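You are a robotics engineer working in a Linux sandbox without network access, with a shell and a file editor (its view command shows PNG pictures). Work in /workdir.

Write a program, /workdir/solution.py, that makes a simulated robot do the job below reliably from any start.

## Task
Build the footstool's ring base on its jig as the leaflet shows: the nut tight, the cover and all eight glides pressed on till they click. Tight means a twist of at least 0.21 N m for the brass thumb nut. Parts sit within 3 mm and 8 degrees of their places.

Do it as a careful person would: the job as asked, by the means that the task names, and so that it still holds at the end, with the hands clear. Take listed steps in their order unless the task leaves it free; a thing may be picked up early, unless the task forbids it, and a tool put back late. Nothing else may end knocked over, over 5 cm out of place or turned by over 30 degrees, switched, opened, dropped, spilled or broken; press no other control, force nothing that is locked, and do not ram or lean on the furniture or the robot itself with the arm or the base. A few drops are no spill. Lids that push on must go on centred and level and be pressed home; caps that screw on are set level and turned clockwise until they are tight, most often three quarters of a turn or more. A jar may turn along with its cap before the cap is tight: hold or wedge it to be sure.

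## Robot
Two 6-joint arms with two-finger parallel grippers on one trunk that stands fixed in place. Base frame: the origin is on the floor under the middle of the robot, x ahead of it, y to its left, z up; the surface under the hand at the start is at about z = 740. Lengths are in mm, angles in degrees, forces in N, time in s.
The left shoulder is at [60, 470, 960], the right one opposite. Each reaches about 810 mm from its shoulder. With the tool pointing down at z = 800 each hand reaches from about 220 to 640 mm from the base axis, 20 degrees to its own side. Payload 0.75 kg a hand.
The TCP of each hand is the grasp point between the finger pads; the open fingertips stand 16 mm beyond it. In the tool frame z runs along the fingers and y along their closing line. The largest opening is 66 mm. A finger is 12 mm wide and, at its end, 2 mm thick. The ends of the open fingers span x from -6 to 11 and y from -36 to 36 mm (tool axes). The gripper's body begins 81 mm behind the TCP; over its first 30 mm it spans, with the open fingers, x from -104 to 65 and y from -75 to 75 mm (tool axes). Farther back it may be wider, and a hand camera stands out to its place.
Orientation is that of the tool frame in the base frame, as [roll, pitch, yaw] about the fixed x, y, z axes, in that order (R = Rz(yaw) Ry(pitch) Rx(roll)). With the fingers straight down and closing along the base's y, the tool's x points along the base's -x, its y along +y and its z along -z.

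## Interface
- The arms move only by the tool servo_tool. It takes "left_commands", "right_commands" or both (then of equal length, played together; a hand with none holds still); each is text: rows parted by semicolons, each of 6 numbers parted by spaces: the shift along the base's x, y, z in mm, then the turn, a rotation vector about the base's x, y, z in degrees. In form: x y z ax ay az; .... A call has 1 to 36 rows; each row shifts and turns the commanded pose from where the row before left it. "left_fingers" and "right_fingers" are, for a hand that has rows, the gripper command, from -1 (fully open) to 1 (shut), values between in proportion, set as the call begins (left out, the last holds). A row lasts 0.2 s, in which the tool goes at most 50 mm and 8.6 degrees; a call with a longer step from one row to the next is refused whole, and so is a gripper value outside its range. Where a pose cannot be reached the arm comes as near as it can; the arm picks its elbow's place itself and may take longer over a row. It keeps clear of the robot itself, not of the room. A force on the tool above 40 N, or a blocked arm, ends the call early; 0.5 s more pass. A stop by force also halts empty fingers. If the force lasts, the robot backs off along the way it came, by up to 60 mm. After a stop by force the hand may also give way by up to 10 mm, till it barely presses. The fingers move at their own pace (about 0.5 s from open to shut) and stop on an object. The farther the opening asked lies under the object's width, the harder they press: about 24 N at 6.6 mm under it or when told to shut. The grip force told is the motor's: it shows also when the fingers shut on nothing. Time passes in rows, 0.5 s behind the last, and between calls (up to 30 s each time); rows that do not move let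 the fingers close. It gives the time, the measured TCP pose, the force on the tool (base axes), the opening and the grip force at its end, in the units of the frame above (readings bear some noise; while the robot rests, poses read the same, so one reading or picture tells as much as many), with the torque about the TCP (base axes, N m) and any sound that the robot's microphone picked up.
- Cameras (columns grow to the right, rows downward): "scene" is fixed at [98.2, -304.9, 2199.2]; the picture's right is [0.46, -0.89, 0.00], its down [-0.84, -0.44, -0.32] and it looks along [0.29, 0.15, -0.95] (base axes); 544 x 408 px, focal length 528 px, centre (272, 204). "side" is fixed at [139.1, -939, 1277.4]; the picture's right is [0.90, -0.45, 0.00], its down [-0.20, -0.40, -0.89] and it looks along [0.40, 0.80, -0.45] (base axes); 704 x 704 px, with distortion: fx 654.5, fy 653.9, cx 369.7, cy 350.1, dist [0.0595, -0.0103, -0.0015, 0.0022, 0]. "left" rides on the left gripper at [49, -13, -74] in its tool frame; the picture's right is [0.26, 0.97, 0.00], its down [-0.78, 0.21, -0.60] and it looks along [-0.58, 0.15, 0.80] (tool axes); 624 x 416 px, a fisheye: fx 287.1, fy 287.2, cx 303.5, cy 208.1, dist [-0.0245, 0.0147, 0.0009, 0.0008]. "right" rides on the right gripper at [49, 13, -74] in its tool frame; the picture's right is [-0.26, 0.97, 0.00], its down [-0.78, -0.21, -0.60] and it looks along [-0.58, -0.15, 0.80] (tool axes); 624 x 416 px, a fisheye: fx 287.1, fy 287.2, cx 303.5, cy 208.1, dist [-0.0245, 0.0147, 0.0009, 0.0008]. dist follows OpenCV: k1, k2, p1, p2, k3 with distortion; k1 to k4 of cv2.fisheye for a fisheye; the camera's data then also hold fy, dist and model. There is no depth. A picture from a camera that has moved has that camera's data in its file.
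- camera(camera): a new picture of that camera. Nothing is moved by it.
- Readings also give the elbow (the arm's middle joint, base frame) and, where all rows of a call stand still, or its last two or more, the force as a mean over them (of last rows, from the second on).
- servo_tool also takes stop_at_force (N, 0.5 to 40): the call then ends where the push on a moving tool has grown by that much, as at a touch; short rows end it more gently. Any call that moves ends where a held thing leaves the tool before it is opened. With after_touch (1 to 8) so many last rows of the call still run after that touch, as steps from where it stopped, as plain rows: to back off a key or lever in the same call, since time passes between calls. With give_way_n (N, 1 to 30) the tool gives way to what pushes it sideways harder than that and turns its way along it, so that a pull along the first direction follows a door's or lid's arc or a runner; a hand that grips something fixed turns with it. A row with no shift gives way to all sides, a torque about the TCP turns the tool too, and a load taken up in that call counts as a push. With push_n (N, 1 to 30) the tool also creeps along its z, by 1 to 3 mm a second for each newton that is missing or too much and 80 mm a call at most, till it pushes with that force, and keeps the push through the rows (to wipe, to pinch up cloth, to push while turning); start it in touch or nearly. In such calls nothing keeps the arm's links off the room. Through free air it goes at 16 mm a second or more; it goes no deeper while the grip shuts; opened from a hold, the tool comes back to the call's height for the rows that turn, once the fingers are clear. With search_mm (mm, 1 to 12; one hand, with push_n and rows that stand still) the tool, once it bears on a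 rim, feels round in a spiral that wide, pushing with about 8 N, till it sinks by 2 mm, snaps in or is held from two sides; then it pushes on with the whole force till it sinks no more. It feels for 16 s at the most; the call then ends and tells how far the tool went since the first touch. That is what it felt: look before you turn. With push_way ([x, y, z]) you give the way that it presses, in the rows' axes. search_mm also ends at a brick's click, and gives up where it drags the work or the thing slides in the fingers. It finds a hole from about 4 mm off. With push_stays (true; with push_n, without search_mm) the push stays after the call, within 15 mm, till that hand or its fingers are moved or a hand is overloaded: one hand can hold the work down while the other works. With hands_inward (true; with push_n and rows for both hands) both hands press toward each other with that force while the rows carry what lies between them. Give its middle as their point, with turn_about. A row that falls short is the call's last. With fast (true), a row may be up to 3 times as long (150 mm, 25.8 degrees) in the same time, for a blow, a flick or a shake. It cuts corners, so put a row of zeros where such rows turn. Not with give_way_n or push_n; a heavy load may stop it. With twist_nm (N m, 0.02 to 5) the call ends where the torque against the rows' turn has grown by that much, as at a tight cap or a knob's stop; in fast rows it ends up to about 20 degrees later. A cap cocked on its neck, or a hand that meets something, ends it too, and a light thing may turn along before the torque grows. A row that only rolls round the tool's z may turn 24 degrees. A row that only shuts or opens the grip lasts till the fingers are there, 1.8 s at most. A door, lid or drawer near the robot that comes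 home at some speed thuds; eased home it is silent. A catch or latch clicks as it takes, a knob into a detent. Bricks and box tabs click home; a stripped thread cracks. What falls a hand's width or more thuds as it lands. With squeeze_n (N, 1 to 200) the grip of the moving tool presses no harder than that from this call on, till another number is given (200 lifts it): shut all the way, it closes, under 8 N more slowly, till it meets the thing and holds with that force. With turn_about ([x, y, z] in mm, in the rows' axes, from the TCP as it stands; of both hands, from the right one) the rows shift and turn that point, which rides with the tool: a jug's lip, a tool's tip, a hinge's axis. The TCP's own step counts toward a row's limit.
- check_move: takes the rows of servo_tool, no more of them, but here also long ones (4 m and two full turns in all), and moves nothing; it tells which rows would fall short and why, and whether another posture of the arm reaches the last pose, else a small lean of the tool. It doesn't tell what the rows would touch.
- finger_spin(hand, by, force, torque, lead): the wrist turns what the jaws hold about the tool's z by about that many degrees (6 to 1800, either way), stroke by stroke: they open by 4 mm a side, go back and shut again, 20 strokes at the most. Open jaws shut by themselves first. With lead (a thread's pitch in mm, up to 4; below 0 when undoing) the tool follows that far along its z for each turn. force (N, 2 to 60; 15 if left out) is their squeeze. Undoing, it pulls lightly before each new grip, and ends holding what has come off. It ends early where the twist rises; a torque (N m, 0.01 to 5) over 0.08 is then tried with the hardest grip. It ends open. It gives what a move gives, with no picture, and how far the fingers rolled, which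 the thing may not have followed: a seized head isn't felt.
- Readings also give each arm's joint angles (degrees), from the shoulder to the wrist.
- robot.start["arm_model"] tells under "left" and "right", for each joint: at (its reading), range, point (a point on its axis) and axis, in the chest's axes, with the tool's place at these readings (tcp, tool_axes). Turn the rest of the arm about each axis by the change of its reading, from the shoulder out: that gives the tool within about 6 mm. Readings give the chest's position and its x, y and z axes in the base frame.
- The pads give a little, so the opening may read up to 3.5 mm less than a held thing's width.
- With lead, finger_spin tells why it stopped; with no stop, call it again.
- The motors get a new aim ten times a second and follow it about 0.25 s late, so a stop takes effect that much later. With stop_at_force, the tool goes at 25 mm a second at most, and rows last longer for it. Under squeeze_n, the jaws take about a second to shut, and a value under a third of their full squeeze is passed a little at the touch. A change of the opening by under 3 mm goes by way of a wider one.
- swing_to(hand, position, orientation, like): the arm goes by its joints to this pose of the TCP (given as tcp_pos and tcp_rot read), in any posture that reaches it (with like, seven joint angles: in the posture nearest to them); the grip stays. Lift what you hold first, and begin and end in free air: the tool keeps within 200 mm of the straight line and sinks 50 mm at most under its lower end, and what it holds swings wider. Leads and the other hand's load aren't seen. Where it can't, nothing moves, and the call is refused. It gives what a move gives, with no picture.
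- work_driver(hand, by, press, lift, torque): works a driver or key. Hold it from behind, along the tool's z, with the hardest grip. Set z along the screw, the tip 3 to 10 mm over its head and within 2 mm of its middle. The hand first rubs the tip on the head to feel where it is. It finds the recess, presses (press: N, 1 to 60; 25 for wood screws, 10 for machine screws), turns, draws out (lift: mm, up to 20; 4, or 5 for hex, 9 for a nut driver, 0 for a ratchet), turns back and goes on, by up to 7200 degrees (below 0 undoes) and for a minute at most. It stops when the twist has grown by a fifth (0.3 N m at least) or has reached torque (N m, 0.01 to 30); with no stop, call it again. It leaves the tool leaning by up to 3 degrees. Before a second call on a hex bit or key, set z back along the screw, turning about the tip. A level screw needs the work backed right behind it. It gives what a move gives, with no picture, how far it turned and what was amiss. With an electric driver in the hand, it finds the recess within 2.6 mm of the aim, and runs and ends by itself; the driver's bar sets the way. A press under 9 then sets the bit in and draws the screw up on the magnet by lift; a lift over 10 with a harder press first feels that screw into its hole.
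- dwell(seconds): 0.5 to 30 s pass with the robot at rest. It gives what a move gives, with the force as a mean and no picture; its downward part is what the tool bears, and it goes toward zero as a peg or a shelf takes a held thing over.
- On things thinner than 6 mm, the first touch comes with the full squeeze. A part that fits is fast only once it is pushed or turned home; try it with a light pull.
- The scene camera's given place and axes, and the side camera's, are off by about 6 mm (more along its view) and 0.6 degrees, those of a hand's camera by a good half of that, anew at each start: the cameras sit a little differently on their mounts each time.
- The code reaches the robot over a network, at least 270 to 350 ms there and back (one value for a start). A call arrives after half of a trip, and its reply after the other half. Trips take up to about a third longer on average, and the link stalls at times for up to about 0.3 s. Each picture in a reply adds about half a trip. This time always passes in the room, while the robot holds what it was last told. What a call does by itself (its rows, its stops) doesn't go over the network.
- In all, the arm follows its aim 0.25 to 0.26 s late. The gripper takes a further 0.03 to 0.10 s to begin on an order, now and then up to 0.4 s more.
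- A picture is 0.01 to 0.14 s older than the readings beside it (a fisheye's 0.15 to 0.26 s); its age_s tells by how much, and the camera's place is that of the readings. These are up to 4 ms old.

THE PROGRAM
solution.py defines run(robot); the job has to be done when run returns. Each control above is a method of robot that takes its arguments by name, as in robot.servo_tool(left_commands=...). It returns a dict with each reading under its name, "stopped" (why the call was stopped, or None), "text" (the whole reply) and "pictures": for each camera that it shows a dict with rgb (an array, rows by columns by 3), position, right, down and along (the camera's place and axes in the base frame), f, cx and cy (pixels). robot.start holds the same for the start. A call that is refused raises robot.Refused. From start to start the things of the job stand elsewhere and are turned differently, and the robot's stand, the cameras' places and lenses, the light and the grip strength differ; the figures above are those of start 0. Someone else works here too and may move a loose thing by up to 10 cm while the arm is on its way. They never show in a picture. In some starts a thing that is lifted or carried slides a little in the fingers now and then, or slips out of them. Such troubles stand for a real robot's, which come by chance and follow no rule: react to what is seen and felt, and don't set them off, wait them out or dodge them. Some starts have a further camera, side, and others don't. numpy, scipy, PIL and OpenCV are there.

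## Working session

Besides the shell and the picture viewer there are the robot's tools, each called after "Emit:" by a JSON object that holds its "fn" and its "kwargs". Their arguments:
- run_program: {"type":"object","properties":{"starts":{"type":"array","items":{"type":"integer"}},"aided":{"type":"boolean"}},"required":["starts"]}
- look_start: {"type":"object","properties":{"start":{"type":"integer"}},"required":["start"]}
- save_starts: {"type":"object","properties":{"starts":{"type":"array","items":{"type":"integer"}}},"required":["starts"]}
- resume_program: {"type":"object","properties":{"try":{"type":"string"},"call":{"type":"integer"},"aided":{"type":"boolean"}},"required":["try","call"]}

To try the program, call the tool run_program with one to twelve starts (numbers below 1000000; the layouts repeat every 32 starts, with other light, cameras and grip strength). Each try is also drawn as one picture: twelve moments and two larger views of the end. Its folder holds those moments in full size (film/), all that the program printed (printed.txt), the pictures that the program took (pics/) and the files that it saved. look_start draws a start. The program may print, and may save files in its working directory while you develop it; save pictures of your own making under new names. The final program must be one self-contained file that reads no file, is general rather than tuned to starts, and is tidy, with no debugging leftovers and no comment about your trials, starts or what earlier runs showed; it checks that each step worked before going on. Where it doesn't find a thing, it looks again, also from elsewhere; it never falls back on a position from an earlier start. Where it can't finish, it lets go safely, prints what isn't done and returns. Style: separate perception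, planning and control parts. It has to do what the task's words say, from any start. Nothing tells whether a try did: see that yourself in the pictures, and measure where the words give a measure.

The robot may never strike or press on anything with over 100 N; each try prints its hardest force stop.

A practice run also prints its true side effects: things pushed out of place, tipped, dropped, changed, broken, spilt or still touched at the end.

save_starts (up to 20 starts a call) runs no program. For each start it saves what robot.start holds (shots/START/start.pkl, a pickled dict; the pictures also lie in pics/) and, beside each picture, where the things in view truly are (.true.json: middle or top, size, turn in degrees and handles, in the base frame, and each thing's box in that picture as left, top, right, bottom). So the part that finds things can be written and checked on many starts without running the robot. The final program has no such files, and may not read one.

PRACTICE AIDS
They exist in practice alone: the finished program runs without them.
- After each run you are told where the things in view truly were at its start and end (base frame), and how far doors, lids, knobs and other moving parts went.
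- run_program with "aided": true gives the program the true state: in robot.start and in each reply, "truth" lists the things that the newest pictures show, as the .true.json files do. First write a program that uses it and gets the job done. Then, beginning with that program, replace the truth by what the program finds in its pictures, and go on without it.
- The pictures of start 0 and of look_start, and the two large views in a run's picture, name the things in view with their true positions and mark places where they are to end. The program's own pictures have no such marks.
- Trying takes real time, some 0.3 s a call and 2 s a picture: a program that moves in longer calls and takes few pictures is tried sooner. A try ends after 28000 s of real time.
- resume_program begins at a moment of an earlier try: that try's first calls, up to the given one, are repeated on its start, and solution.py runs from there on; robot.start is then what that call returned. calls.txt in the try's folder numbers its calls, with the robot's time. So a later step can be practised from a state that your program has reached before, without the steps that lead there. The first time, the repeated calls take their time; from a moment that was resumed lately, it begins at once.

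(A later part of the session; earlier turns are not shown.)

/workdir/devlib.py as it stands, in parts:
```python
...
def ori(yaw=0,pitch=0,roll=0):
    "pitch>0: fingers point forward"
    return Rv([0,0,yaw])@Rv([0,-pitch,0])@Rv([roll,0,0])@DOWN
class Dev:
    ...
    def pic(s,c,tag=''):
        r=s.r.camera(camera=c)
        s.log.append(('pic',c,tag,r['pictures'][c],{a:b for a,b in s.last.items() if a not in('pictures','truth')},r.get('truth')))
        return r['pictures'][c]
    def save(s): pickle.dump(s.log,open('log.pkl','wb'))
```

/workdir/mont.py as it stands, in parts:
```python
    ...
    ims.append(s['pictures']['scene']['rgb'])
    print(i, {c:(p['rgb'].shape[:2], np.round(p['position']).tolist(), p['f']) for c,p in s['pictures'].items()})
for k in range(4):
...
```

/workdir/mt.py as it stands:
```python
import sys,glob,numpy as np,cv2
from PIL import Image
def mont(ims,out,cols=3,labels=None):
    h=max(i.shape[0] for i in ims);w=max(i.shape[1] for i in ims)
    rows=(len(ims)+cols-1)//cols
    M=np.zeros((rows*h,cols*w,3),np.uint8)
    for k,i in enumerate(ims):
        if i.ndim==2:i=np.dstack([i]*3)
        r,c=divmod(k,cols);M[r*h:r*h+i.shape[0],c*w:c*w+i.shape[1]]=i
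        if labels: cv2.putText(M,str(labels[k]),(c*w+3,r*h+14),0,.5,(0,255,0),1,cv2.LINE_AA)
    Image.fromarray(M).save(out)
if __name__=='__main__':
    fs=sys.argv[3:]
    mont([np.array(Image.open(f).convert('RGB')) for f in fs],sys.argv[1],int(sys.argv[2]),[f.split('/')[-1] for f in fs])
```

View /workdir/v/a.png

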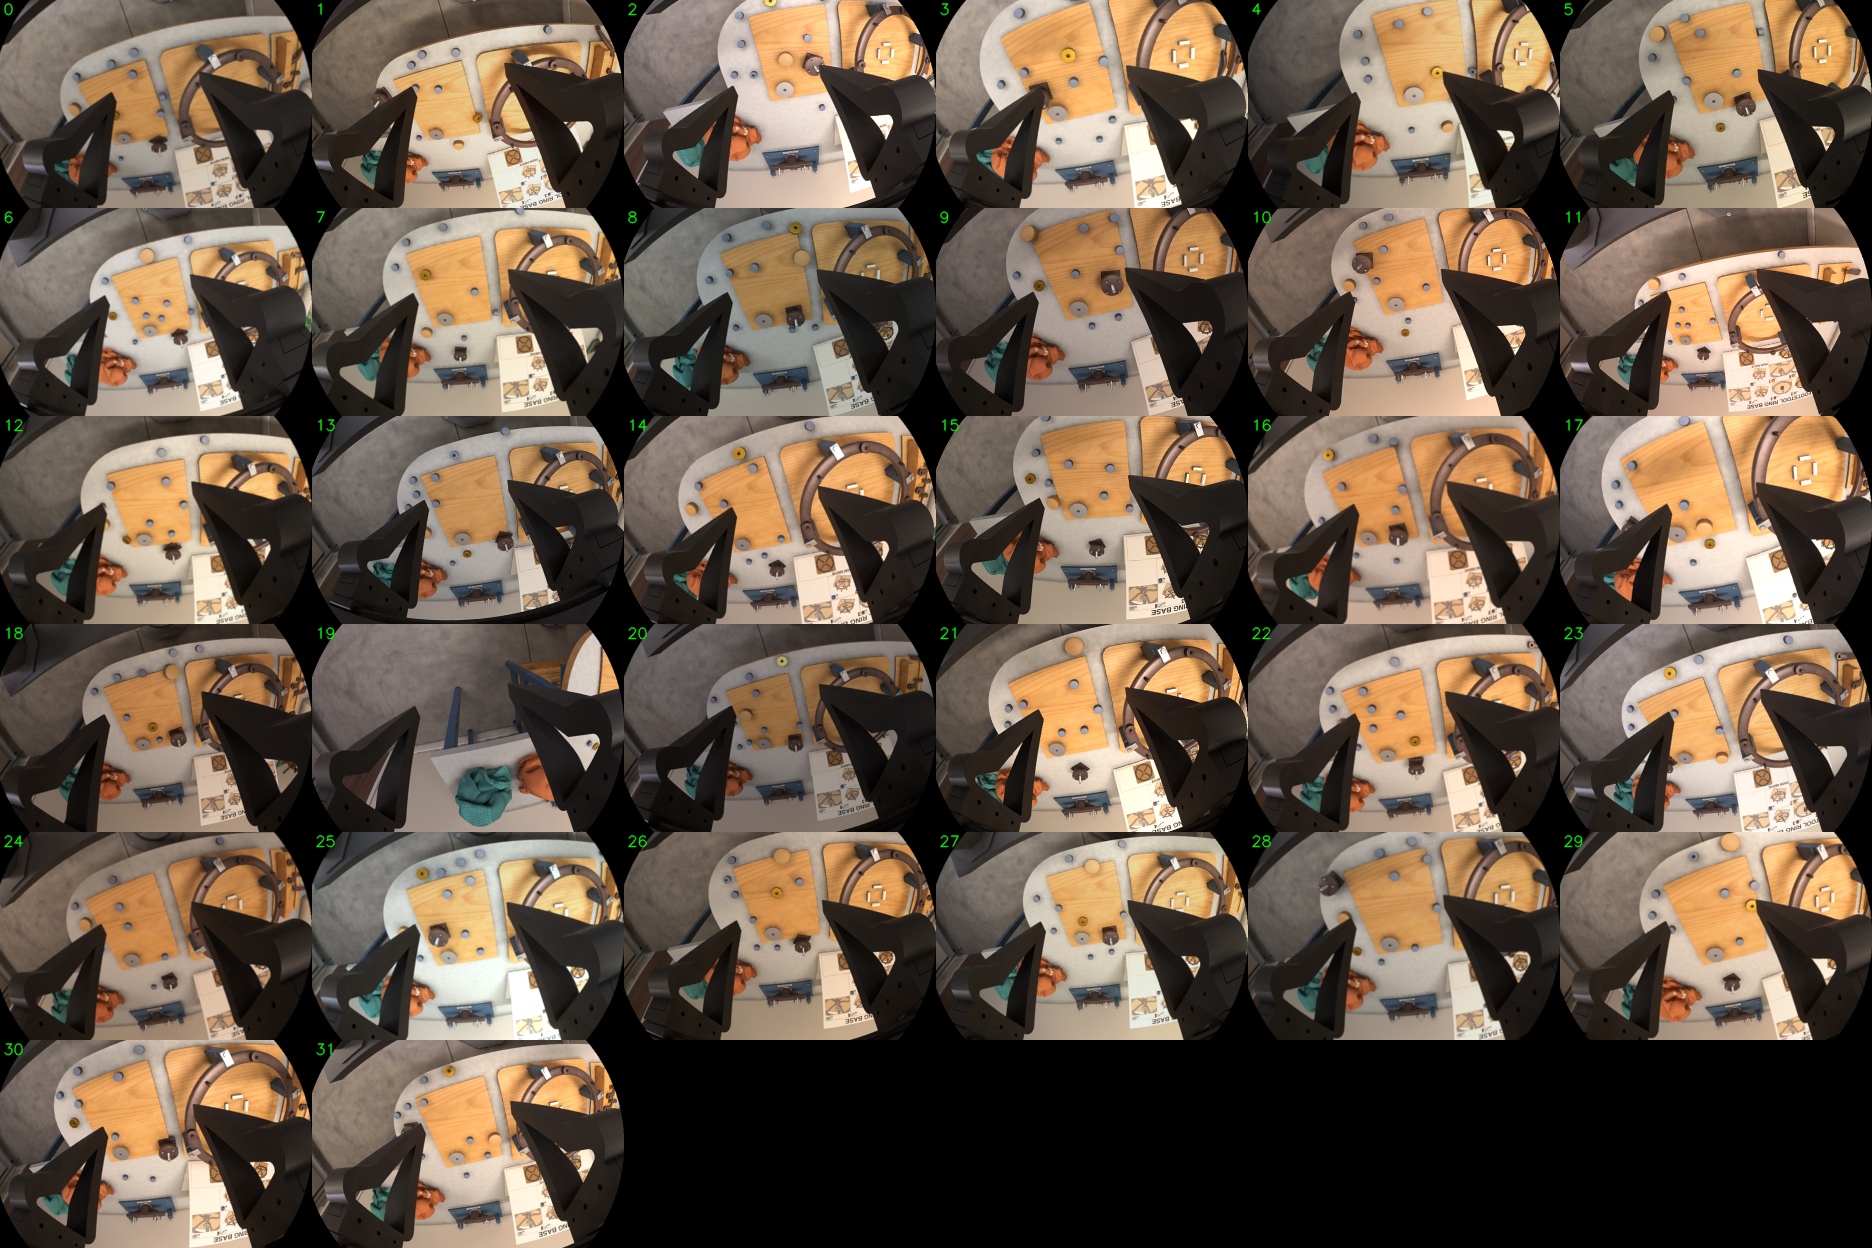

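```bash
cd /workdir; cat >> devlib.py <<'E'

SG={'right':1,'left':-1}
def Rz(a):
    c,s=np.cos(np.radians(a)),np.sin(np.radians(a));return np.array([[c,-s,0],[s,c,0],[0,0,1]])
def Ry(a):
    c,s=np.cos(np.radians(a)),np.sin(np.radians(a));return np.array([[c,0,s],[0,1,0],[-s,0,c]])
def fk(h,q):
    s=SG[h];S=np.array([60,-470*s,960.]);R1=Rz(s*q[0])
    E=S+R1@Ry(q[1])@[60,0,300];R3=R1@Ry(q[1]+q[2]);W=E+300*R3[:,2]
    R=R3@Rz(s*q[3])@Ry(q[4])@Rz(s*q[5]);return W+200*R[:,2],R
def ik(h,p,R):
    s=SG[h];S=np.array([60,-470*s,960.]);W=np.asarray(p)-200*R[:,2]-S
    ph=np.degrees(np.arctan2(W[1],W[0]));r=np.hypot(W[0],W[1]);D=np.linalg.norm(W);L=np.hypot(60,300);o=np.degrees(np.arctan2(60,300))
    c=(D*D-L*L-300**2)/(2*L*300)
    if c>1:return None
    b=np.arccos(c);q2=np.degrees(np.arctan2(r,W[2])-np.arctan2(300*np.sin(b),L+300*np.cos(b)))-o;q3=np.degrees(b)+o
    M=(Rz(ph)@Ry(q2+q3)).T@R
    sg=1 if M[0,2]>=0 else -1
    q5=sg*np.degrees(np.arccos(np.clip(M[2,2],-1,1)));q4=np.degrees(np.arctan2(sg*M[1,2],sg*M[0,2]));q6=np.degrees(np.arctan2(sg*M[2,1],-sg*M[2,0]))
    return np.array([s*ph,q2,q3,s*q4,q5,s*q6])
def az(h,p): return np.degrees(np.arctan2(p[1]+470*SG[h],p[0]-60))
def rad(h,p,tilt=0,spin=0,dy=0): return ori(az(h,p)+dy,tilt)@Rz(spin)
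def ok(q): return q is not None and q[1]<68 and q[2]>22 and abs(q[5])<172 and -100<q[4]<122
def q6(r,h): q=r[h+'_joint angles'];return np.array(q[:2]+q[3:])
def jgo(d,h,p,R,rest=2,f=None):
    q1=ik(h,p,R)
    if not ok(q1): print('unreachable',p,q1);return False
    q0=ik(h,*d.cmd[h])
    for n in range(1,200):
        P=[fk(h,q0+(q1-q0)*t) for t in np.linspace(0,1,n+1)]
        rows=[np.r_[b[0]-a[0],Rot.from_matrix(b[1]@a[1].T).as_rotvec(degrees=True)] for a,b in zip(P,P[1:])]
        if max(np.linalg.norm(r[:3]) for r in rows)<40 and max(np.linalg.norm(r[3:]) for r in rows)<8.3:break
    d.rows(h,rows+[np.zeros(6)]*rest,**({} if f is None else {h+'_fingers':f}))
    print(h,np.round(p),'q',np.round(q1,1),'dq',np.round(q6(d.last,h)-q1,1),'dir',np.sign(np.round(q1-q0)).astype(int))
    return True
E
cat > solution.py <<'E'
import sys,os
sys.path.insert(0,'/workdir')
from devlib import *
L=[([440,110,980],0,0),([450,90,930],0,30),([450,90,930],0,-60),([450,90,930],0,120),([450,90,930],0,-160),([464,74,900],20,0),([420,130,890],35,0),([464,74,880],-15,0),([464,74,830],0,0),([464,74,800],0,-44),
 ([464,74,880],0,90),([560,170,885],0,0),([530,190,875],30,0),([370,170,880],0,0),([345,200,872],30,0),([464,212,880],0,0),([435,232,872],30,0),([330,74,880],0,0),([590,74,885],30,0),([520,130,1000],10,0),([400,200,1020],-10,20),
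 ([469,373,860],0,0),([469,373,825],0,-13),([440,373,815],30,0),([469,373,840],0,77),([400,290,850],0,50),([610,345,810],10,0),([600,345,790],25,0),([357,451,810],0,0)]
Rr=[([400,0,950],10,0),([440,40,930],30,0),([464,74,890],45,0),([400,0,900],15,-60),([380,-20,900],0,60),([380,-20,900],0,160),([464,-64,880],10,0),([370,-24,880],0,0),([350,-100,1000],0,0),([450,-250,950],0,0),
 ([577,-197,845],0,0),([550,-212,825],30,0),([535,-220,800],40,0),([577,-197,850],0,120),([577,-197,850],0,-120),([547,-281,795],0,0),([510,-295,780],38,0),([660,-288,790],20,0),([324,-367,790],0,0),([300,-375,780],30,0),([378,-407,778],0,0),([380,-135,800],0,0)]
def run(robot):
    d=Dev(robot)
    t0=time.time()
    jgo(d,'right',[350,-400,980],ori())
    for h,PP in(('left',L),('right',Rr)):
        for p,t,s in PP:
            c,Rc=d.cmd[h];R=rad(h,p,t,s)
            if not ok(ik(h,p,R)): print('skip',p);continue
            if c[2]<880:jgo(d,h,[c[0],c[1],890],Rc,0)
            if p[2]<880:jgo(d,h,[p[0],p[1],890],R,0)
            if jgo(d,h,p,R):d.pic(h)
        c,Rc=d.cmd[h];jgo(d,h,[c[0],c[1],930],Rc,0)
        if h=='left':
            for p,t in(([640,130,960],35),([640,60,960],45),([680,110,920],45)):
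                if jgo(d,h,p,ori(-10,t)):d.pic(h)
        jgo(d,h,[300,-430*SG[h],1000],ori())
    d.pic('scene');d.pic('side')
    d.save();print(time.time()-t0)
if __name__=='__main__':
    for h,PP in(('left',L),('right',Rr)):
        for p,t,s in PP:
            if not ok(ik(h,p,rad(h,p,t,s))):print(h,p,t,s,ik(h,p,rad(h,p,t,s)))
    for p,t in(([640,130,960],35),([640,60,960],45),([680,110,920],45)):print(ik('left',p,ori(-10,t)))
    for e in pickle.load(open('runs/005_start0/log.pkl','rb'))[::12]:
        if e[0]=='move':
            h=e[1];r=e[3];print(np.round(fk(h,q6(r,h))[0]-r[h+'_tcp_pos'],1))
E
python3 solution.py
```

```text
left [464, 74, 880] -15 0 None
[ 34.42500767  49.27161853  38.13831791 -15.73299497  61.00767628
  28.18116331]
[ 41.1716512   58.91728111  23.82029653 -25.1964667   59.28465996
  36.6720474 ]
[ 34.90661614  58.02801239  33.21952876 -23.25456515  48.96000552
  33.93301537]
[ 0.5 -0.3 -0.3]
[ 0.2  0.1 -0.3]
[ 0.4 -0.  -0.1]
[ 0.4  0.2 -0.6]
[ 0.6 -0.3  0.1]
[0.7 0.5 0.1]
[0.5 0.3 0.1]
[ 0.2  0.3 -0.3]
[ 0.4 -0.1 -0.7]
[ 0.2  0.3 -0.8]
```

Emit:
{"fn": "run_program", "kwargs": {"starts": [5], "aided": true}}

```text
start 5: the program ran to its end; ended at 263 s after 162 calls; force stops 0; side effects: none; picture: runs/006_start5/film.png
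truly, at the start (base frame, mm): stool leg middle [623.0, 345.0, 750.0], turned -49.0 degrees; stool leg middle [357.0, 451.0, 756.0], turned -105.0 degrees; stool leg middle [469.0, 373.0, 782.0], turned -90.0 degrees; stool leg middle [358.0, 252.0, 752.0], turned -179.0 degrees; stool hub middle [577.0, -197.0, 783.0], turned -172.0 degrees; clamp disc middle [547.0, -281.0, 759.0], turned -90.0 degrees; brass thumb nut middle [660.0, -288.0, 746.0], turned -166.0 degrees; hub cover middle [324.0, -367.0, 750.0], turned -177.0 degrees; ring glide middle [359.0, -262.0, 756.0], turned 41.0 degrees; ring glide middle [519.0, -400.0, 747.0], turned 60.0 degrees; ring glide middle [470.0, -335.0, 756.0], turned 37.0 degrees; ring glide middle [378.0, -407.0, 747.0], turned -88.0 degrees; ring glide middle [390.0, -117.0, 751.0], turned -178.0 degrees; ring glide middle [311.0, -287.0, 756.0], turned 89.0 degrees; ring glide middle [272.0, -193.0, 747.0], turned 91.0 degrees; ring glide middle [484.0, -201.0, 756.0], turned -24.0 degrees
truly, at the end (base frame, mm): stool leg middle [623.0, 345.0, 750.0], turned -49.0 degrees; stool leg middle [357.0, 451.0, 756.0], turned -105.0 degrees; stool leg middle [469.0, 373.0, 782.0], turned -90.0 degrees; stool leg middle [358.0, 252.0, 752.0], turned -179.0 degrees; stool hub middle [577.0, -197.0, 783.0], turned -172.0 degrees; clamp disc middle [547.0, -281.0, 759.0], turned -90.0 degrees; brass thumb nut middle [660.0, -288.0, 746.0], turned -166.0 degrees; hub cover middle [324.0, -367.0, 750.0], turned -177.0 degrees; ring glide middle [359.0, -262.0, 756.0], turned 41.0 degrees; ring glide middle [519.0, -400.0, 747.0], turned 60.0 degrees; ring glide middle [470.0, -335.0, 756.0], turned 37.0 degrees; ring glide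 middle [378.0, -407.0, 747.0], turned -88.0 degrees; ring glide middle [390.0, -117.0, 751.0], turned -178.0 degrees; ring glide middle [311.0, -287.0, 756.0], turned 89.0 degrees; ring glide middle [272.0, -193.0, 747.0], turned 91.0 degrees; ring glide middle [484.0, -201.0, 756.0], turned -24.0 degrees
 ] dq [ 0.4 -0.3 -0.2  0.2  0.4 -0.4] dir [ 0  1  1  0 -1  0]
right [ 547. -281.  890.] q [21.2 37.7 66.  -0.  76.4  0. ] dq [ 0.5  1.5  0.2  0.2  0.2 -0.4] dir [ 0 -1 -1  0  1  0]
right [ 510 -295  890] q [ 21.3  13.4 116.    0.   12.6  -0. ] dq [ 0.5  1.  -0.8 -0.2  0.9  0.3] dir [ 0 -1  1  0 -1  0]
right [ 510 -295  780] q [ 21.3  29.5 118.3  -0.   -5.8   0. ] dq [ 0.3 -0.9  0.3 -0.5  0.4  0.3] dir [ 0  1  1  0 -1  0]
right [ 510. -295.  890.] q [ 21.3  13.4 116.    0.   12.6  -0. ] dq [ 0.5  0.7  0.7 -0.6 -0.1  0.6] dir [ 0 -1 -1  0  1  0]
right [ 660 -288  890] q [16.9 47.4 50.5 -0.  62.1  0. ] dq [ 0.5 -0.2  1.2  0.2 -0.6 -0.4] dir [-1  1 -1  0  1  0]
right [ 660 -288  790] q [16.9 54.4 56.8 -0.  48.9  0. ] dq [ 0.4 -0.2  0.4  0.1 -0.3 -0.3] dir [ 0  1  1  0 -1  0]
right [ 660. -288.  890.] q [16.9 47.4 50.5 -0.  62.1  0. ] dq [ 0.4  1.3  1.4  0.2 -0.6 -0.4] dir [ 0 -1 -1  0  1  0]
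right [ 324 -367  890] q [ 21.3  -4.1 129.4   0.   54.7  -0. ] dq [-0.4 -0.  -0.6  0.3  0.9 -0.4] dir [ 1 -1  1  0 -1  0]
right [ 324 -367  790] q [ 21.3  11.7 135.2   0.   33.   -0. ] dq [-0.3 -1.4 -0.   0.5  0.8 -0.6] dir [ 0  1  1  0 -1  0]
right [ 324. -367.  890.] q [ 21.3  -4.1 129.4   0.   54.7   0. ] dq [-0.2  0.1  0.4  0.5  0.3 -0.7] dir [ 0 -1 -1  0  1  0]
right [ 300 -375  890] q [ 21.6 -24.6 155.    0.   19.6  -0. ] dq [ 0.5 -0.7 -0.7 -0.8  1.7  1.3] dir [ 0 -1  1  0 -1  0]
right [ 300 -375  780] q [ 21.6   8.4 161.   -0.  -19.4   0. ] dq [ 0.6 -2.5 -0.3  0.7  2.5 -0.5] dir [ 0  1  1  0 -1  0]
right [ 300. -375.  890.] q [ 21.6 -24.6 155.   -0.   19.6   0. ] dq [ 0.5 -0.7  0.2  0.   1.1 -0.1] dir [ 0 -1 -1  0  1  0]
right [ 378 -407  890] q [ 11.2   2.8 120.9   0.   56.2  -0. ] dq [ 0.5 -1.2  0.8  0.4  0.4 -0.3] dir [-1  1 -1  0  1  0]
right [ 378 -407  778] q [ 11.2  18.8 126.5   0.   34.7  -0. ] dq [ 0.4 -1.3  0.2  0.4  0.6 -0.3] dir [ 0  1  1  0 -1  0]
right [ 378. -407.  890.] q [ 11.2   2.8 120.9  -0.   56.2  -0. ] dq [ 0.4  0.1  0.6  0.4  0.4 -0.4] dir [ 0 -1 -1  0  1  0]
right [ 380 -135  890] q [46.3 26.  86.2  0.  67.8  0. ] dq [ 0.2 -0.2  0.4  0.2  0.1 -0. ] dir [ 1  1 -1  0  1  0]
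right [ 380 -135  800] q [46.3 34.3 91.1  0.  54.6  0. ] dq [ 0.1 -0.6  0.2  0.1  0.1 -0. ] dir [ 0  1  1  0 -1  0]
right [ 380. -135.  930.] q [46.3 23.5 82.3 -0.  74.3  0. ] dq [ 0.2  1.   0.5  0.2 -0.1 -0.1] dir [ 0 -1 -1  0  1  0]
right [ 300 -430 1000] q [  9.5 -20.8 122.7   0.   78.1   9.5] dq [ 1.   0.1 -0.9  0.1  0.6  0.2] dir [-1 -1  1  0  1  1]
191.67012286186218
```

```bash
cd /workdir; cat > t.py <<'E'
import pickle, numpy as np, cv2
from mt import mont
P=[e for e in pickle.load(open('runs/006_start5/log.pkl','rb')) if e[0]=='pic']
print(len(P))
for n,idx in (('a',[0,1,2,5,6,7,8,10,11]),('b',[12,13,17,20,21,22,23,24,26]),('c',[28,29,30,41,42,43,44,46,47])):
    mont([P[i][3]['rgb'][::-1,::-1] if i in(28,29,30) else P[i][3]['rgb'] for i in idx],f'v/{n}.png',3,idx)
E
python3 t.py
```

```text
55
```

View /workdir/v/a.png

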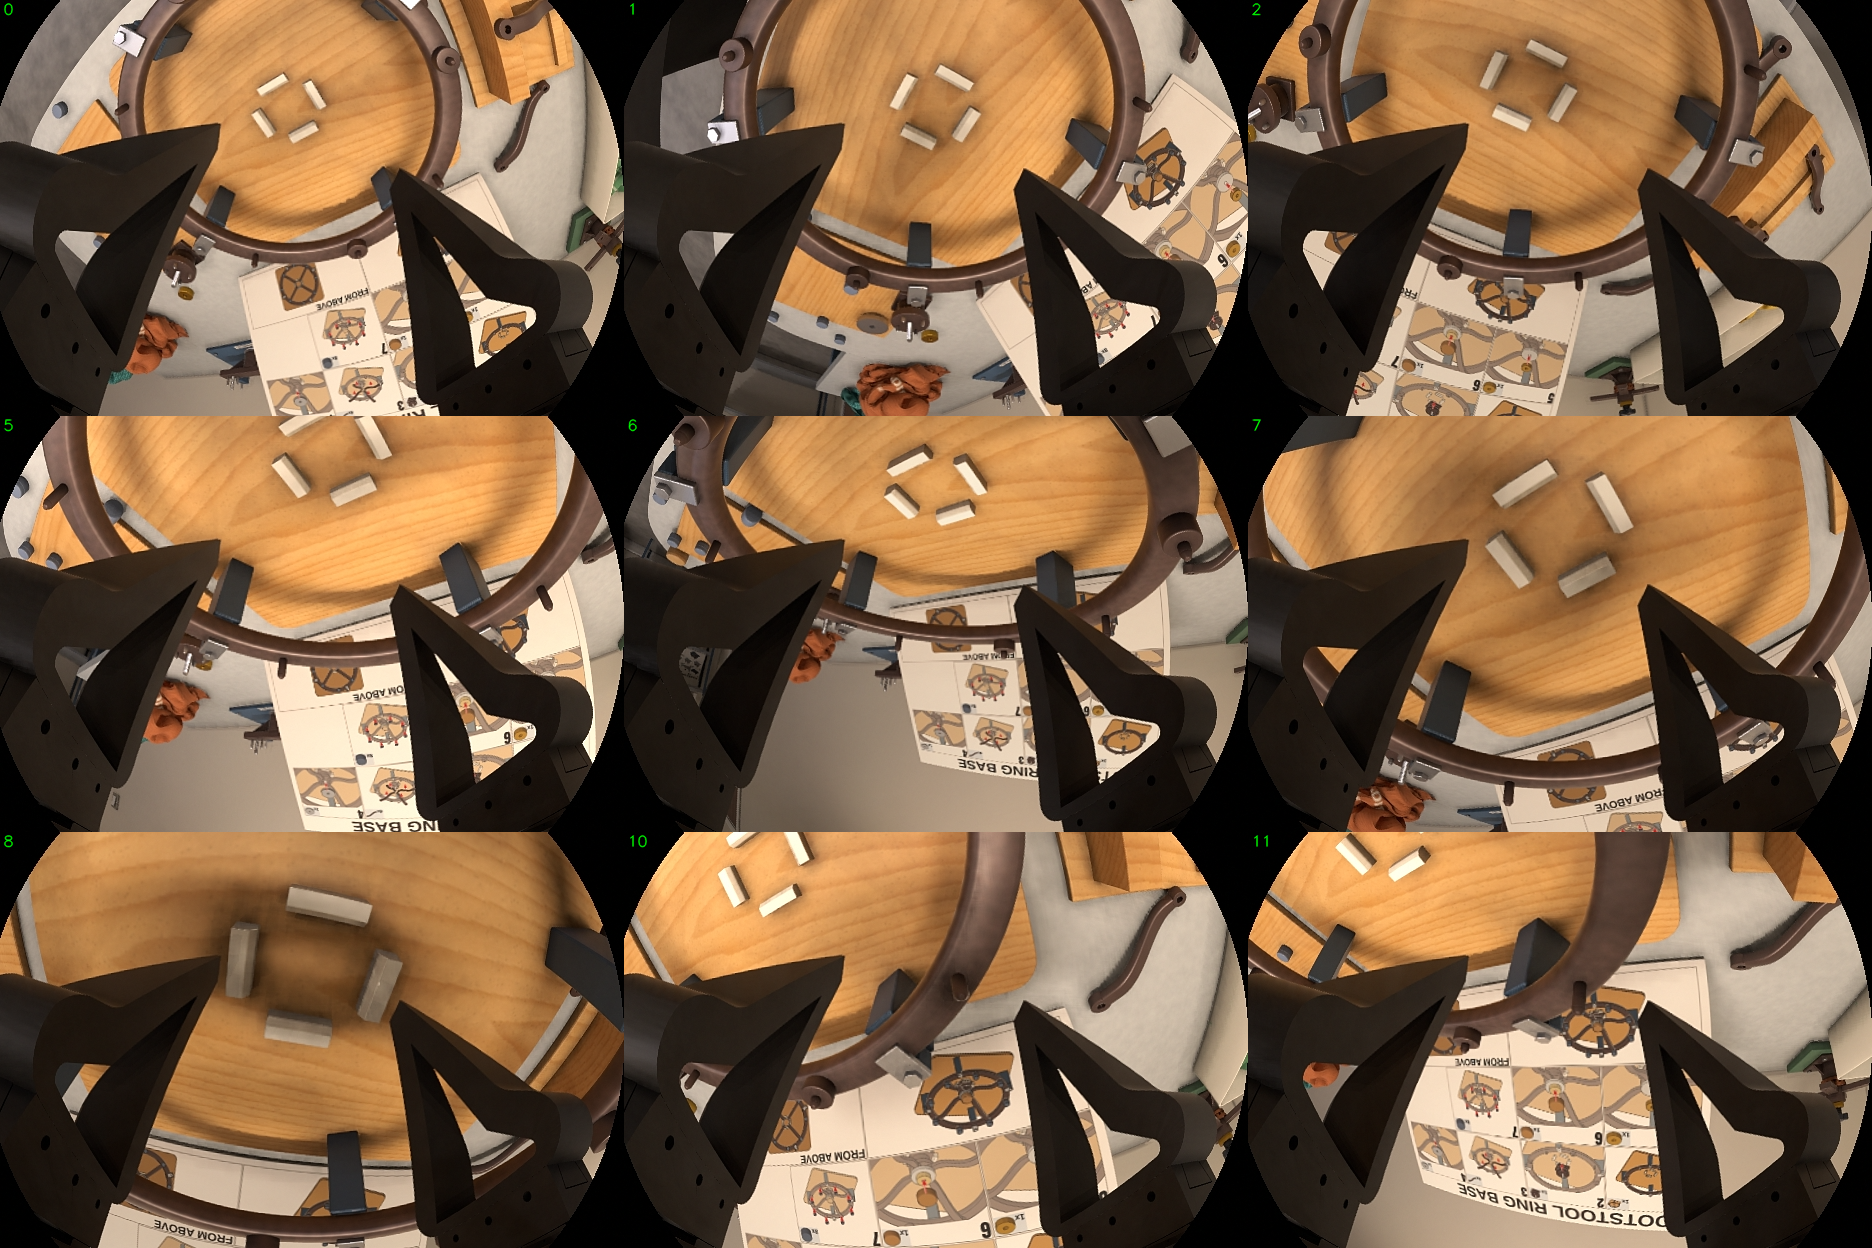

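View /workdir/v/b.png

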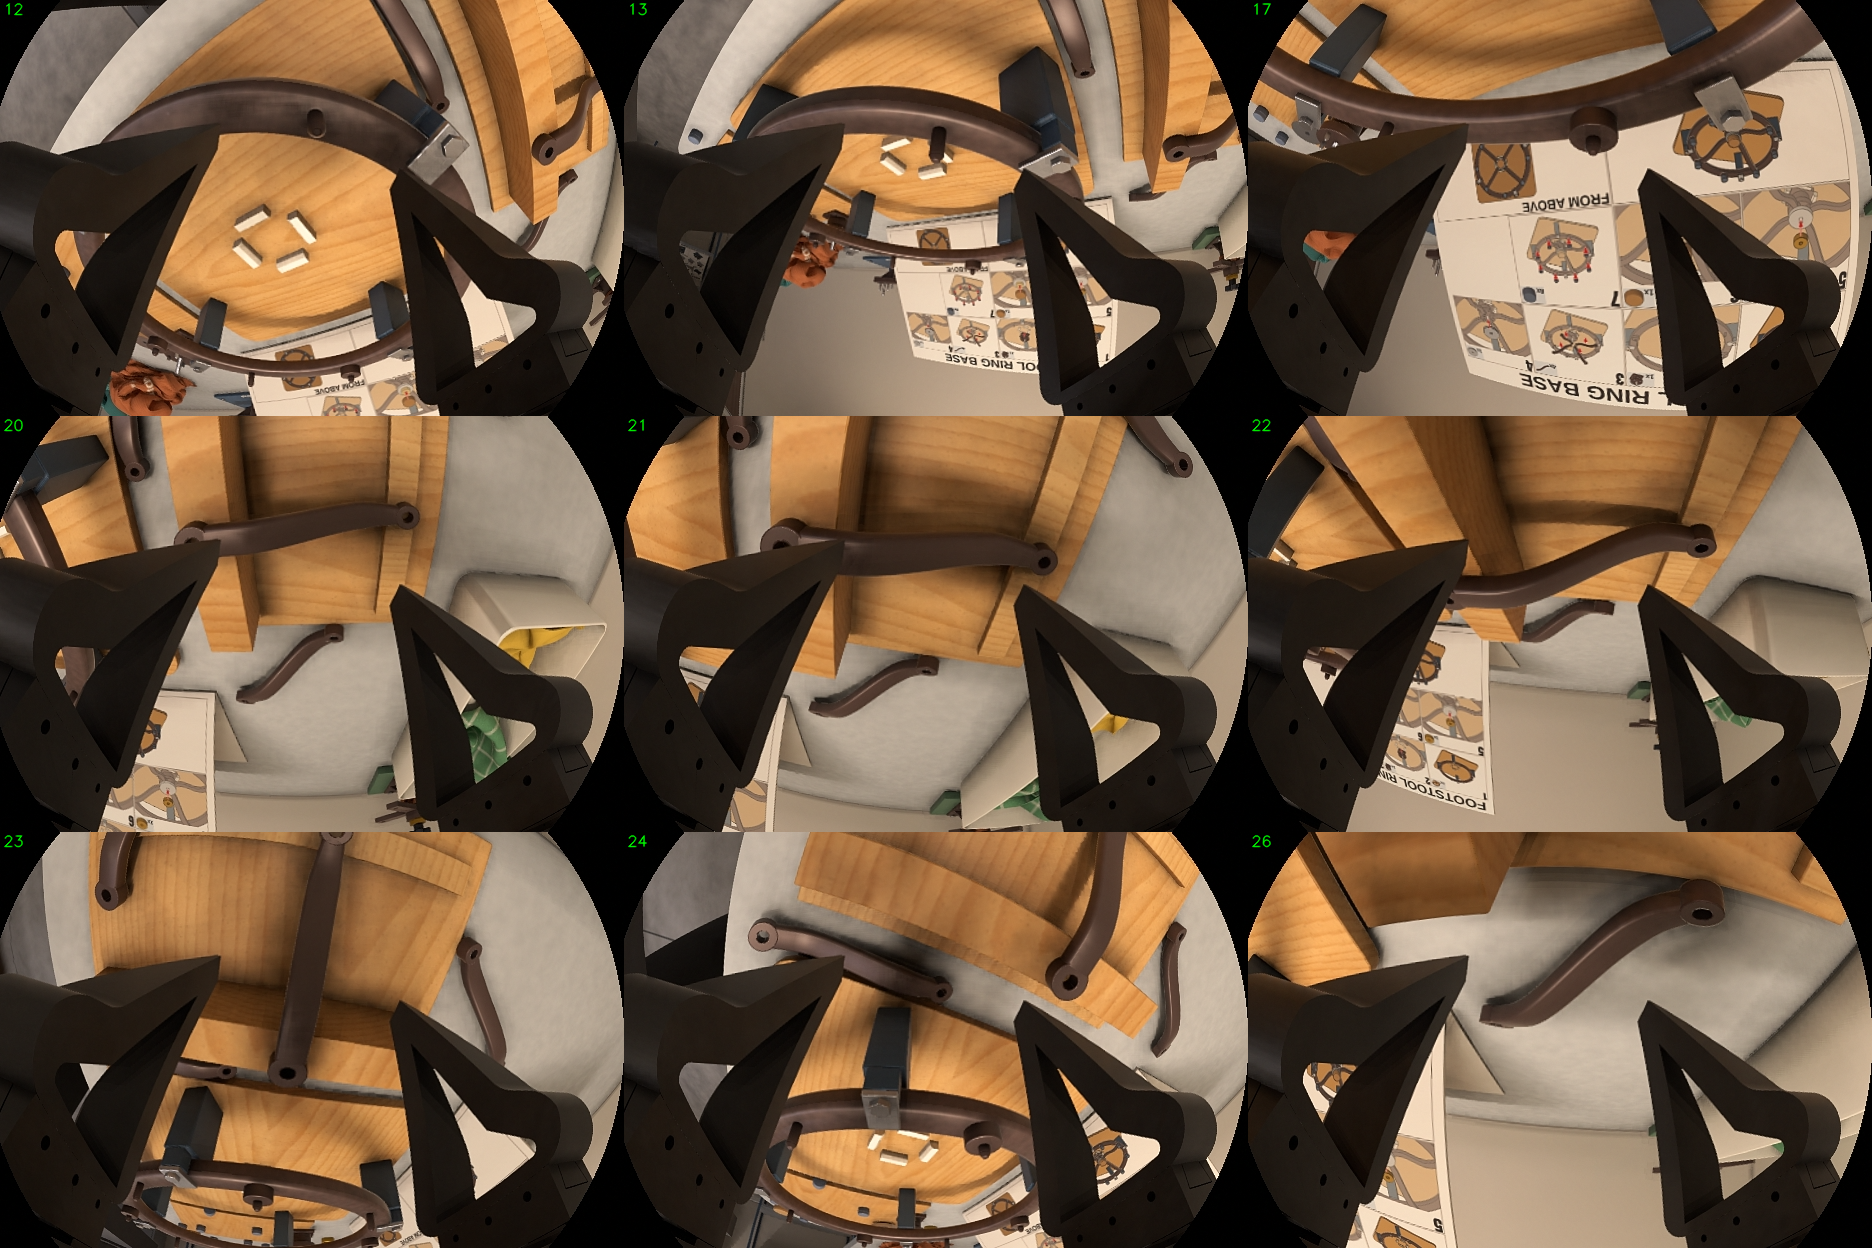

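View /workdir/v/c.png

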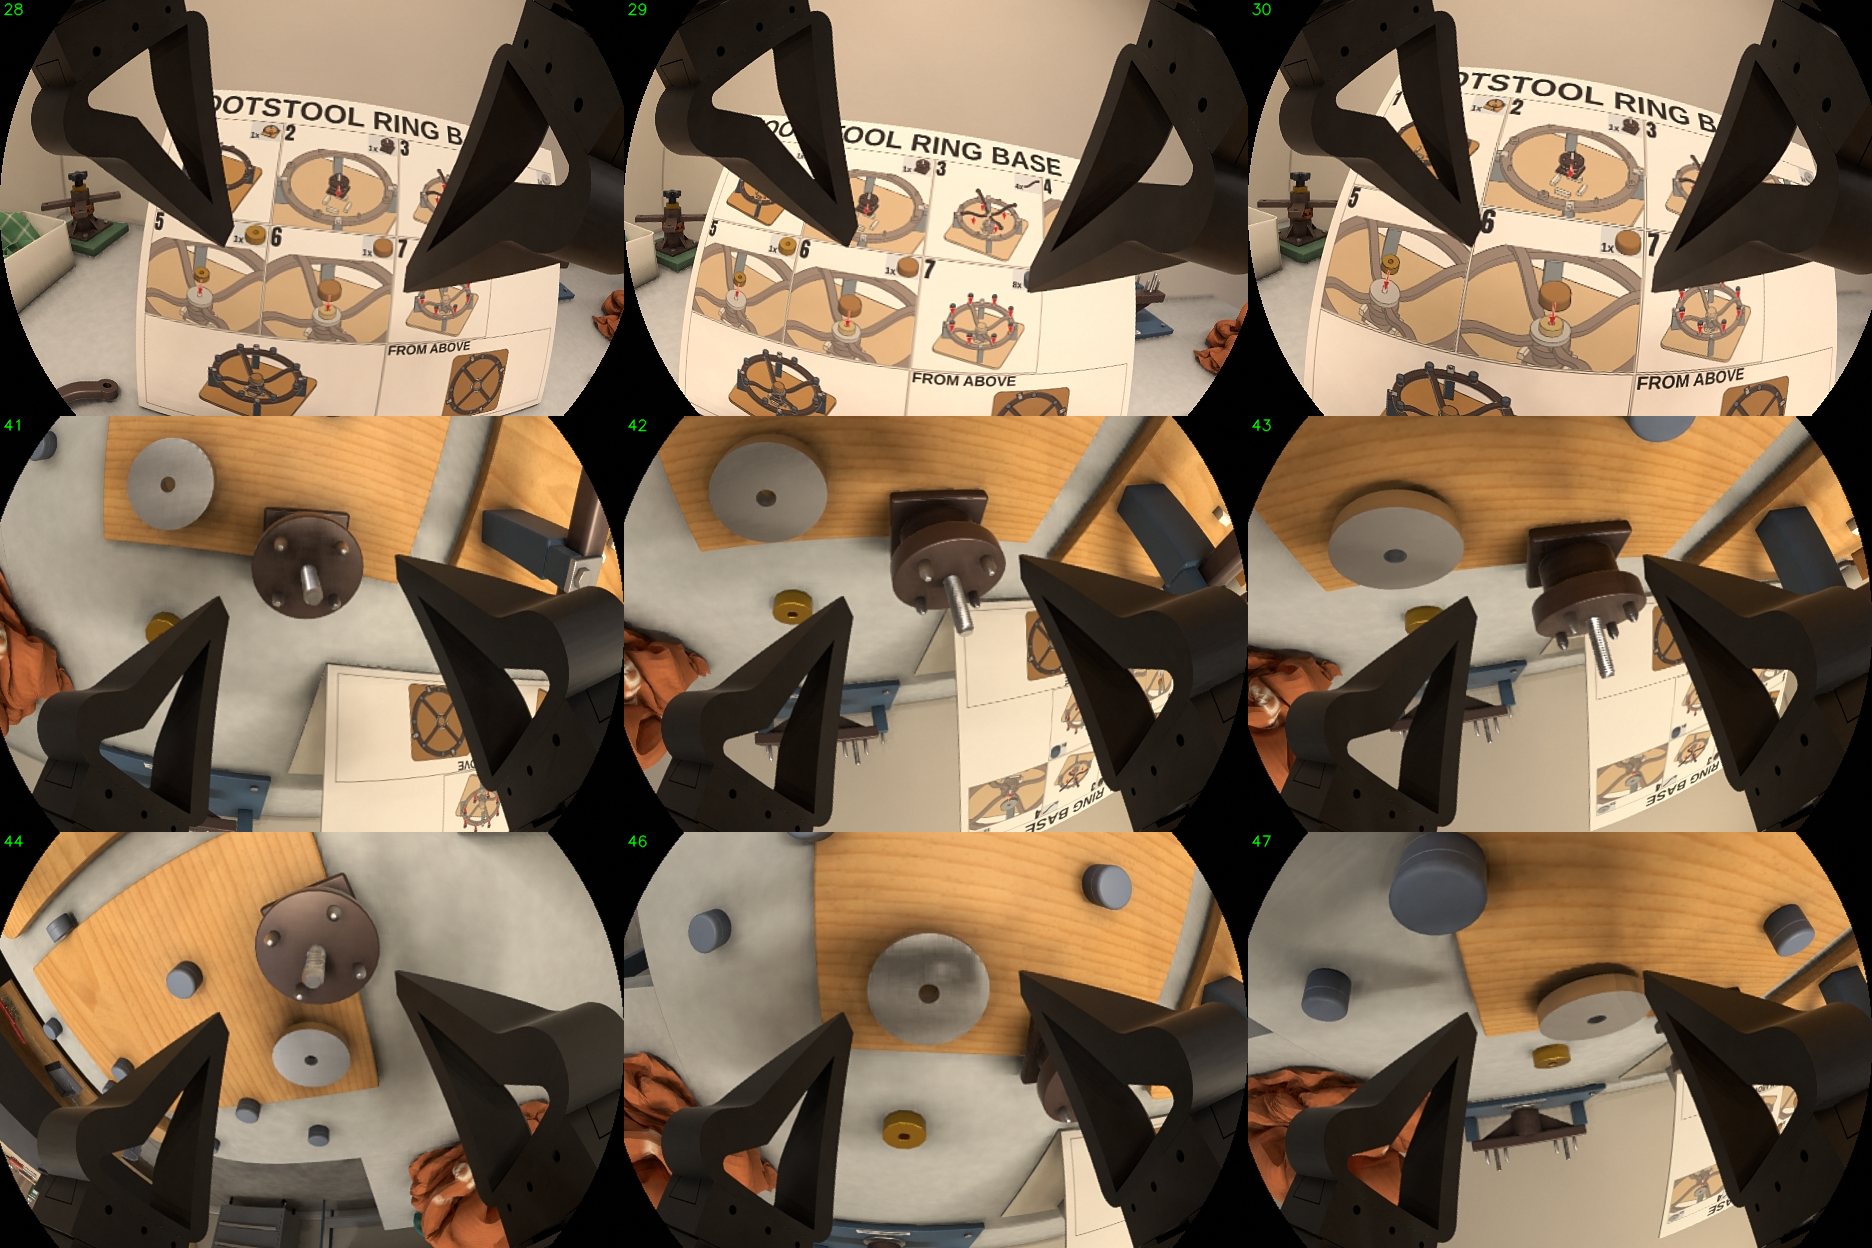

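```bash
cd /workdir; mkdir -p src; cat > src/a_geometry.py <<'E'
import os

os.environ.setdefault("OPENBLAS_NUM_THREADS", "1")

import itertools
from dataclasses import dataclass, field

import cv2
import numpy as np
from scipy.optimize import least_squares
from scipy.spatial import ConvexHull
from scipy.spatial.transform import Rotation

# ======================================================================================
# Geometry. Poses are 4 x 4 matrices; lengths are in mm and angles in degrees.
# ======================================================================================

EX, EY, UP = np.eye(3)


def vec(*values):
    return np.array(values, float)


def norm(v):
    return np.linalg.norm(v, axis=-1)


def unit(v):
    return v / np.maximum(norm(v), 1e-12)[..., None]


def sind(angle):
    return np.sin(np.radians(angle))


def cosd(angle):
    return np.cos(np.radians(angle))


def heading(v):
    return np.degrees(np.arctan2(v[1], v[0]))


def level(angle):
    """The level unit vector with this heading."""
    return vec(cosd(angle), sind(angle), 0)


def wrap(angle, period=360):
    return (angle + period / 2) % period - period / 2


def angle_between(a, b):
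    return np.degrees(np.arccos(np.clip(unit(a) @ unit(b), -1, 1)))


def rot(turn):
    """The rotation matrix of a rotation vector."""
    return cv2.Rodrigues(np.radians(np.asarray(turn, float)))[0]


def turn_of(rotation):
    """The rotation vector of a rotation matrix."""
    return Rotation.from_matrix(rotation[:3, :3]).as_rotvec(degrees=True)


def pose(position=(0, 0, 0), rotation=np.eye(3)):
    result = np.eye(4)
    result[:3, :3], result[:3, 3] = rotation, position
    return result


def inverse(frame):
    return pose(-frame[:3, :3].T @ frame[:3, 3], frame[:3, :3].T)


def apply(frame, points):
    return np.asarray(points, float) @ frame[:3, :3].T + frame[:3, 3]


def shifted(frame, shift):
    return pose(frame[:3, 3] + shift, frame[:3, :3])


def nudged(frame, step):
    """The frame shifted by step[:3] and turned about its own origin by step[3:]."""
    return pose(frame[:3, 3] + step[:3], rot(step[3:]) @ frame[:3, :3])


def step_between(start, end):
    """The step with which nudged() takes one frame to the other."""
    return np.r_[end[:3, 3] - start[:3, 3], turn_of(end[:3, :3] @ start[:3, :3].T)]


def turned_about(frame, point, turn):
    return pose(point, rot(turn)) @ pose(-np.asarray(point)) @ frame


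def tilt_of(frame):
    return angle_between(frame[:3, 2], UP)


def turn_onto(a, b):
    """The least turn that takes direction a to direction b."""
    axis = np.cross(a, b)
    if norm(axis) < 1e-9:
        axis = np.cross(a, EX if abs(unit(a)[0]) < 0.9 else EY)
    return unit(axis) * angle_between(a, b)


class Mesh:
    """Closed triangle surfaces, with what it takes to tell their outline from any eye."""

    CREASE = 38

    def __init__(self, *shells):
        starts = np.cumsum([0] + [len(points) for points, _ in shells])
        self.points = np.vstack([points for points, _ in shells])
        faces = np.vstack([shell[1] + start for shell, start in zip(shells, starts)])
        a, b, c = self.points[faces.T]
        normals = np.cross(b - a, c - a)
        real = norm(normals) > 1e-7
        self.faces, self.normals = faces[real], unit(normals[real])
        sides = np.sort(np.vstack([self.faces[:, k] for k in ([0, 1], [1, 2], [2, 0])]), 1)
        order = np.lexsort(sides.T)
        twin = np.flatnonzero((sides[order[1:]] == sides[order[:-1]]).all(1))
        self.edges = sides[order[twin]]
        self.edge_faces = np.c_[order[twin], order[twin + 1]] % len(self.faces)
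        first, second = self.normals[self.edge_faces.T]
        self.sharp = (first * second).sum(1) < cosd(self.CREASE)
        self.edge_shell = np.searchsorted(starts, self.edges[:, 0], "right") - 1

    def facing(self, eye):
        return ((eye - self.points[self.faces[:, 0]]) * self.normals).sum(1) > 0

    def outline(self, eye, spacing):
        """Samples, `spacing` radians apart, of the rims and creases that face the eye.

        Returns their edges, their shares along these edges, and which are on a rim."""
        first, second = self.facing(eye)[self.edge_faces.T]
        edges = np.flatnonzero((first != second) | (first & second & self.sharp))
        a, b = self.points[self.edges[edges].T]
        lengths = norm(unit(a - eye) - unit(b - eye))
        ends = np.cumsum(lengths)
        along = np.arange(spacing / 2, ends[-1], spacing)
        which = np.searchsorted(ends, along)
        shares = 1 - (ends[which] - along) / lengths[which]
        return edges[which], 0.1 + 0.8 * shares, (first != second)[edges[which]]

    def depth(self, eye, rays):
        """How far each unit ray from the eye goes until it meets the surface."""
        front = self.facing(eye)
        a, b, c = self.points[self.faces[front].T] - eye
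        rays32 = rays.astype(np.float32)
        inside = np.ones((len(rays), len(a)), bool)
        for p, q in ((a, b), (b, c), (c, a)):
            inside &= rays32 @ np.cross(p, q).T.astype(np.float32) <= 0
        ray, face = np.nonzero(inside)
        normals = self.normals[front][face]
        reach = (normals * a[face]).sum(1) / np.minimum((normals * rays[ray]).sum(1), -1e-9)
        nearest = np.full(len(rays), np.inf)
        np.minimum.at(nearest, ray, reach)
        return nearest


def skin(loops):
    """The surface through loops of points, each running anticlockwise round the way on."""
    count, size = loops.shape[:2]
    i, j = np.mgrid[:count - 1, :size]
    a, b = i * size + j, i * size + (j + 1) % size
    faces = np.r_[np.stack([a, b, b + size], -1), np.stack([a, b + size, a + size], -1)]
    return loops.reshape(-1, 3), faces.reshape(-1, 3)


def lathe(profile, sides=32, at=(0, 0, 0)):
    """The surface of revolution of (radius, height) pairs that go up its outer side."""
    circle = np.array([level(a) for a in np.arange(sides) * 360 / sides])
    return skin(np.array([radius * circle + height * UP + at for radius, height in profile]))


def hull(points):
    points = np.array(points, float)
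    solid = ConvexHull(points)
    a, b, c = points[solid.simplices.T]
    inward = (np.cross(b - a, c - a) * solid.equations[:, :3]).sum(1) < 0
    return points, np.where(inward[:, None], solid.simplices[:, ::-1], solid.simplices)


def box(xs, ys, zs):
    return hull(list(itertools.product(xs, ys, zs)))


def fourfold(shell, start=0):
    """Four copies of a shell, a quarter turn apart."""
    return [(shell[0] @ rot(UP * (start + 90 * k)).T, shell[1]) for k in range(4)]
E
cat > vis.py <<'E'
import sys,pickle
sys.path.insert(0,'/workdir')
exec(open('/workdir/src/a_geometry.py').read())
from mt import mont
class Pic:
    def __init__(s,p):
        s.rgb=p['rgb'];s.f=np.array([p['f'],p.get('fy',p['f'])]);s.c=np.array([p['cx'],p['cy']]);s.dist=np.array(p.get('dist',[0]*5),float);s.model=p.get('model')
        R=np.array([p['right'],p['down'],p['along']]).T;u,_,vt=np.linalg.svd(R)
        s.read=pose(p['position'],u@vt);s.T=s.read.copy()
        s.img=cv2.GaussianBlur(s.rgb.astype(np.float32),(0,0),.6)
    def proj(s,P):
        P=np.atleast_2d(P)
        if s.model=='fisheye':
            r=np.hypot(P[:,0],P[:,1])+1e-12;t=np.arctan2(r,P[:,2]);k=s.dist
            return P[:,:2]*(t*(1+k[0]*t**2+k[1]*t**4+k[2]*t**6+k[3]*t**8)/r)[:,None]*s.f+s.c
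        return cv2.projectPoints(P,np.zeros(3),np.zeros(3),np.array([[s.f[0],0,s.c[0]],[0,s.f[1],s.c[1]],[0,0,1]]),s.dist)[0][:,0]
    def px(s,P): return s.proj(apply(inverse(s.T),P))
    def rays(s,uv):
        uv=np.atleast_2d(np.array(uv,float))
        if s.model=='fisheye':
            m=(uv-s.c)/s.f;d=norm(m)+1e-12;t=d.copy();k=s.dist
            for _ in range(8):t=d/(1+k[0]*t**2+k[1]*t**4+k[2]*t**6+k[3]*t**8)
            return np.c_[m*(np.sin(t)/d)[:,None],np.cos(t)]
        m=cv2.undistortPoints(uv[:,None],np.array([[s.f[0],0,s.c[0]],[0,s.f[1],s.c[1]],[0,0,1]]),s.dist)[:,0]
        return unit(np.c_[m,np.ones(len(m))])
    def onz(s,uv,z):
        d=s.rays(uv)@s.T[:3,:3].T;return s.T[:3,3]+d*((z-s.T[2,3])/d[:,2])[:,None]
def load(run):
    out=[]
    for e in pickle.load(open(f'/workdir/runs/{run}/log.pkl','rb')):
        if e[0]=='pic':
            p=Pic(e[3]);p.cam=e[1];p.r=e[4];p.truth=e[5];p.tag=e[2];out.append(p)
    return out
def zoom(rgb,x0,y0,x1,y1,k,pts=(),gamma=1,grid=0):
    im=cv2.resize(rgb[y0:y1,x0:x1],None,fx=k,fy=k,interpolation=cv2.INTER_CUBIC)
    im=(255*(im/255.)**gamma).astype(np.uint8)
    if grid:
        for x in range(-(-x0//grid)*grid,x1,grid):
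            cv2.putText(im,str(x),(int((x-x0+.5)*k)-12,10),0,.35,(0,255,255),1)
            for y in range(-(-y0//grid)*grid,y1,grid):
                cv2.drawMarker(im,(int((x-x0+.5)*k),int((y-y0+.5)*k)),(0,255,255),0,4)
                if x<x0+grid:cv2.putText(im,str(y),(0,int((y-y0+.5)*k)+3),0,.35,(0,255,255),1)
    for uv,col in pts:
        for u in (np.atleast_2d(uv)-[x0,y0]+.5)*k-.5:
            if np.all(np.abs(u)<5000):cv2.circle(im,tuple(np.round(u*8).astype(int)),8,col,-1,cv2.LINE_AA,3)
    return im
def samples(mesh,eye,sp):
    e,sh,rim=mesh.outline(eye,sp)
    a,b=mesh.points[mesh.edges[e].T];P=a+(b-a)*sh[:,None]
    d=norm(P-eye);vis=mesh.depth(eye,(P-eye)/d[:,None])>d-.7
    return e[vis],sh[vis],rim[vis],P[vis],unit(b-a)[vis]
E
cat > t.py <<'E'
from vis import *
P=load('006_start5')
def jig():
    ring=lathe([(150,822),(150,834),(126,834),(126,822),(150,822)],90)
    pins=fourfold(lathe([(3.5,834),(3.5,853),(0,853)],12,(138,0,0)),45)+fourfold(lathe([(10,834),(10,844),(3.5,844),(3.5,853),(0,853)],16,(138,0,0)))
    return Mesh(ring,*pins,*fourfold(box((23,31),(-14,14),(752,760))),box((-165,165),(-165,165),(740,752)))
m=jig();J=pose((464,74,0))
ims=[]
idx=[0,3,8,19,31,39]
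for i in idx:
    p=P[i];X=samples(m,apply(inverse(J),p.T[:3,3]),.012)[3]
    ims.append(zoom(p.rgb,0,0,624,416,1,[(p.px(apply(J,X)),(0,255,0)),(p.px([t['centre'] for t in p.truth]),(255,0,0))]))
mont(ims,'v/a.png',3,idx)
E
python3 t.py
```

```text
(no output)
```

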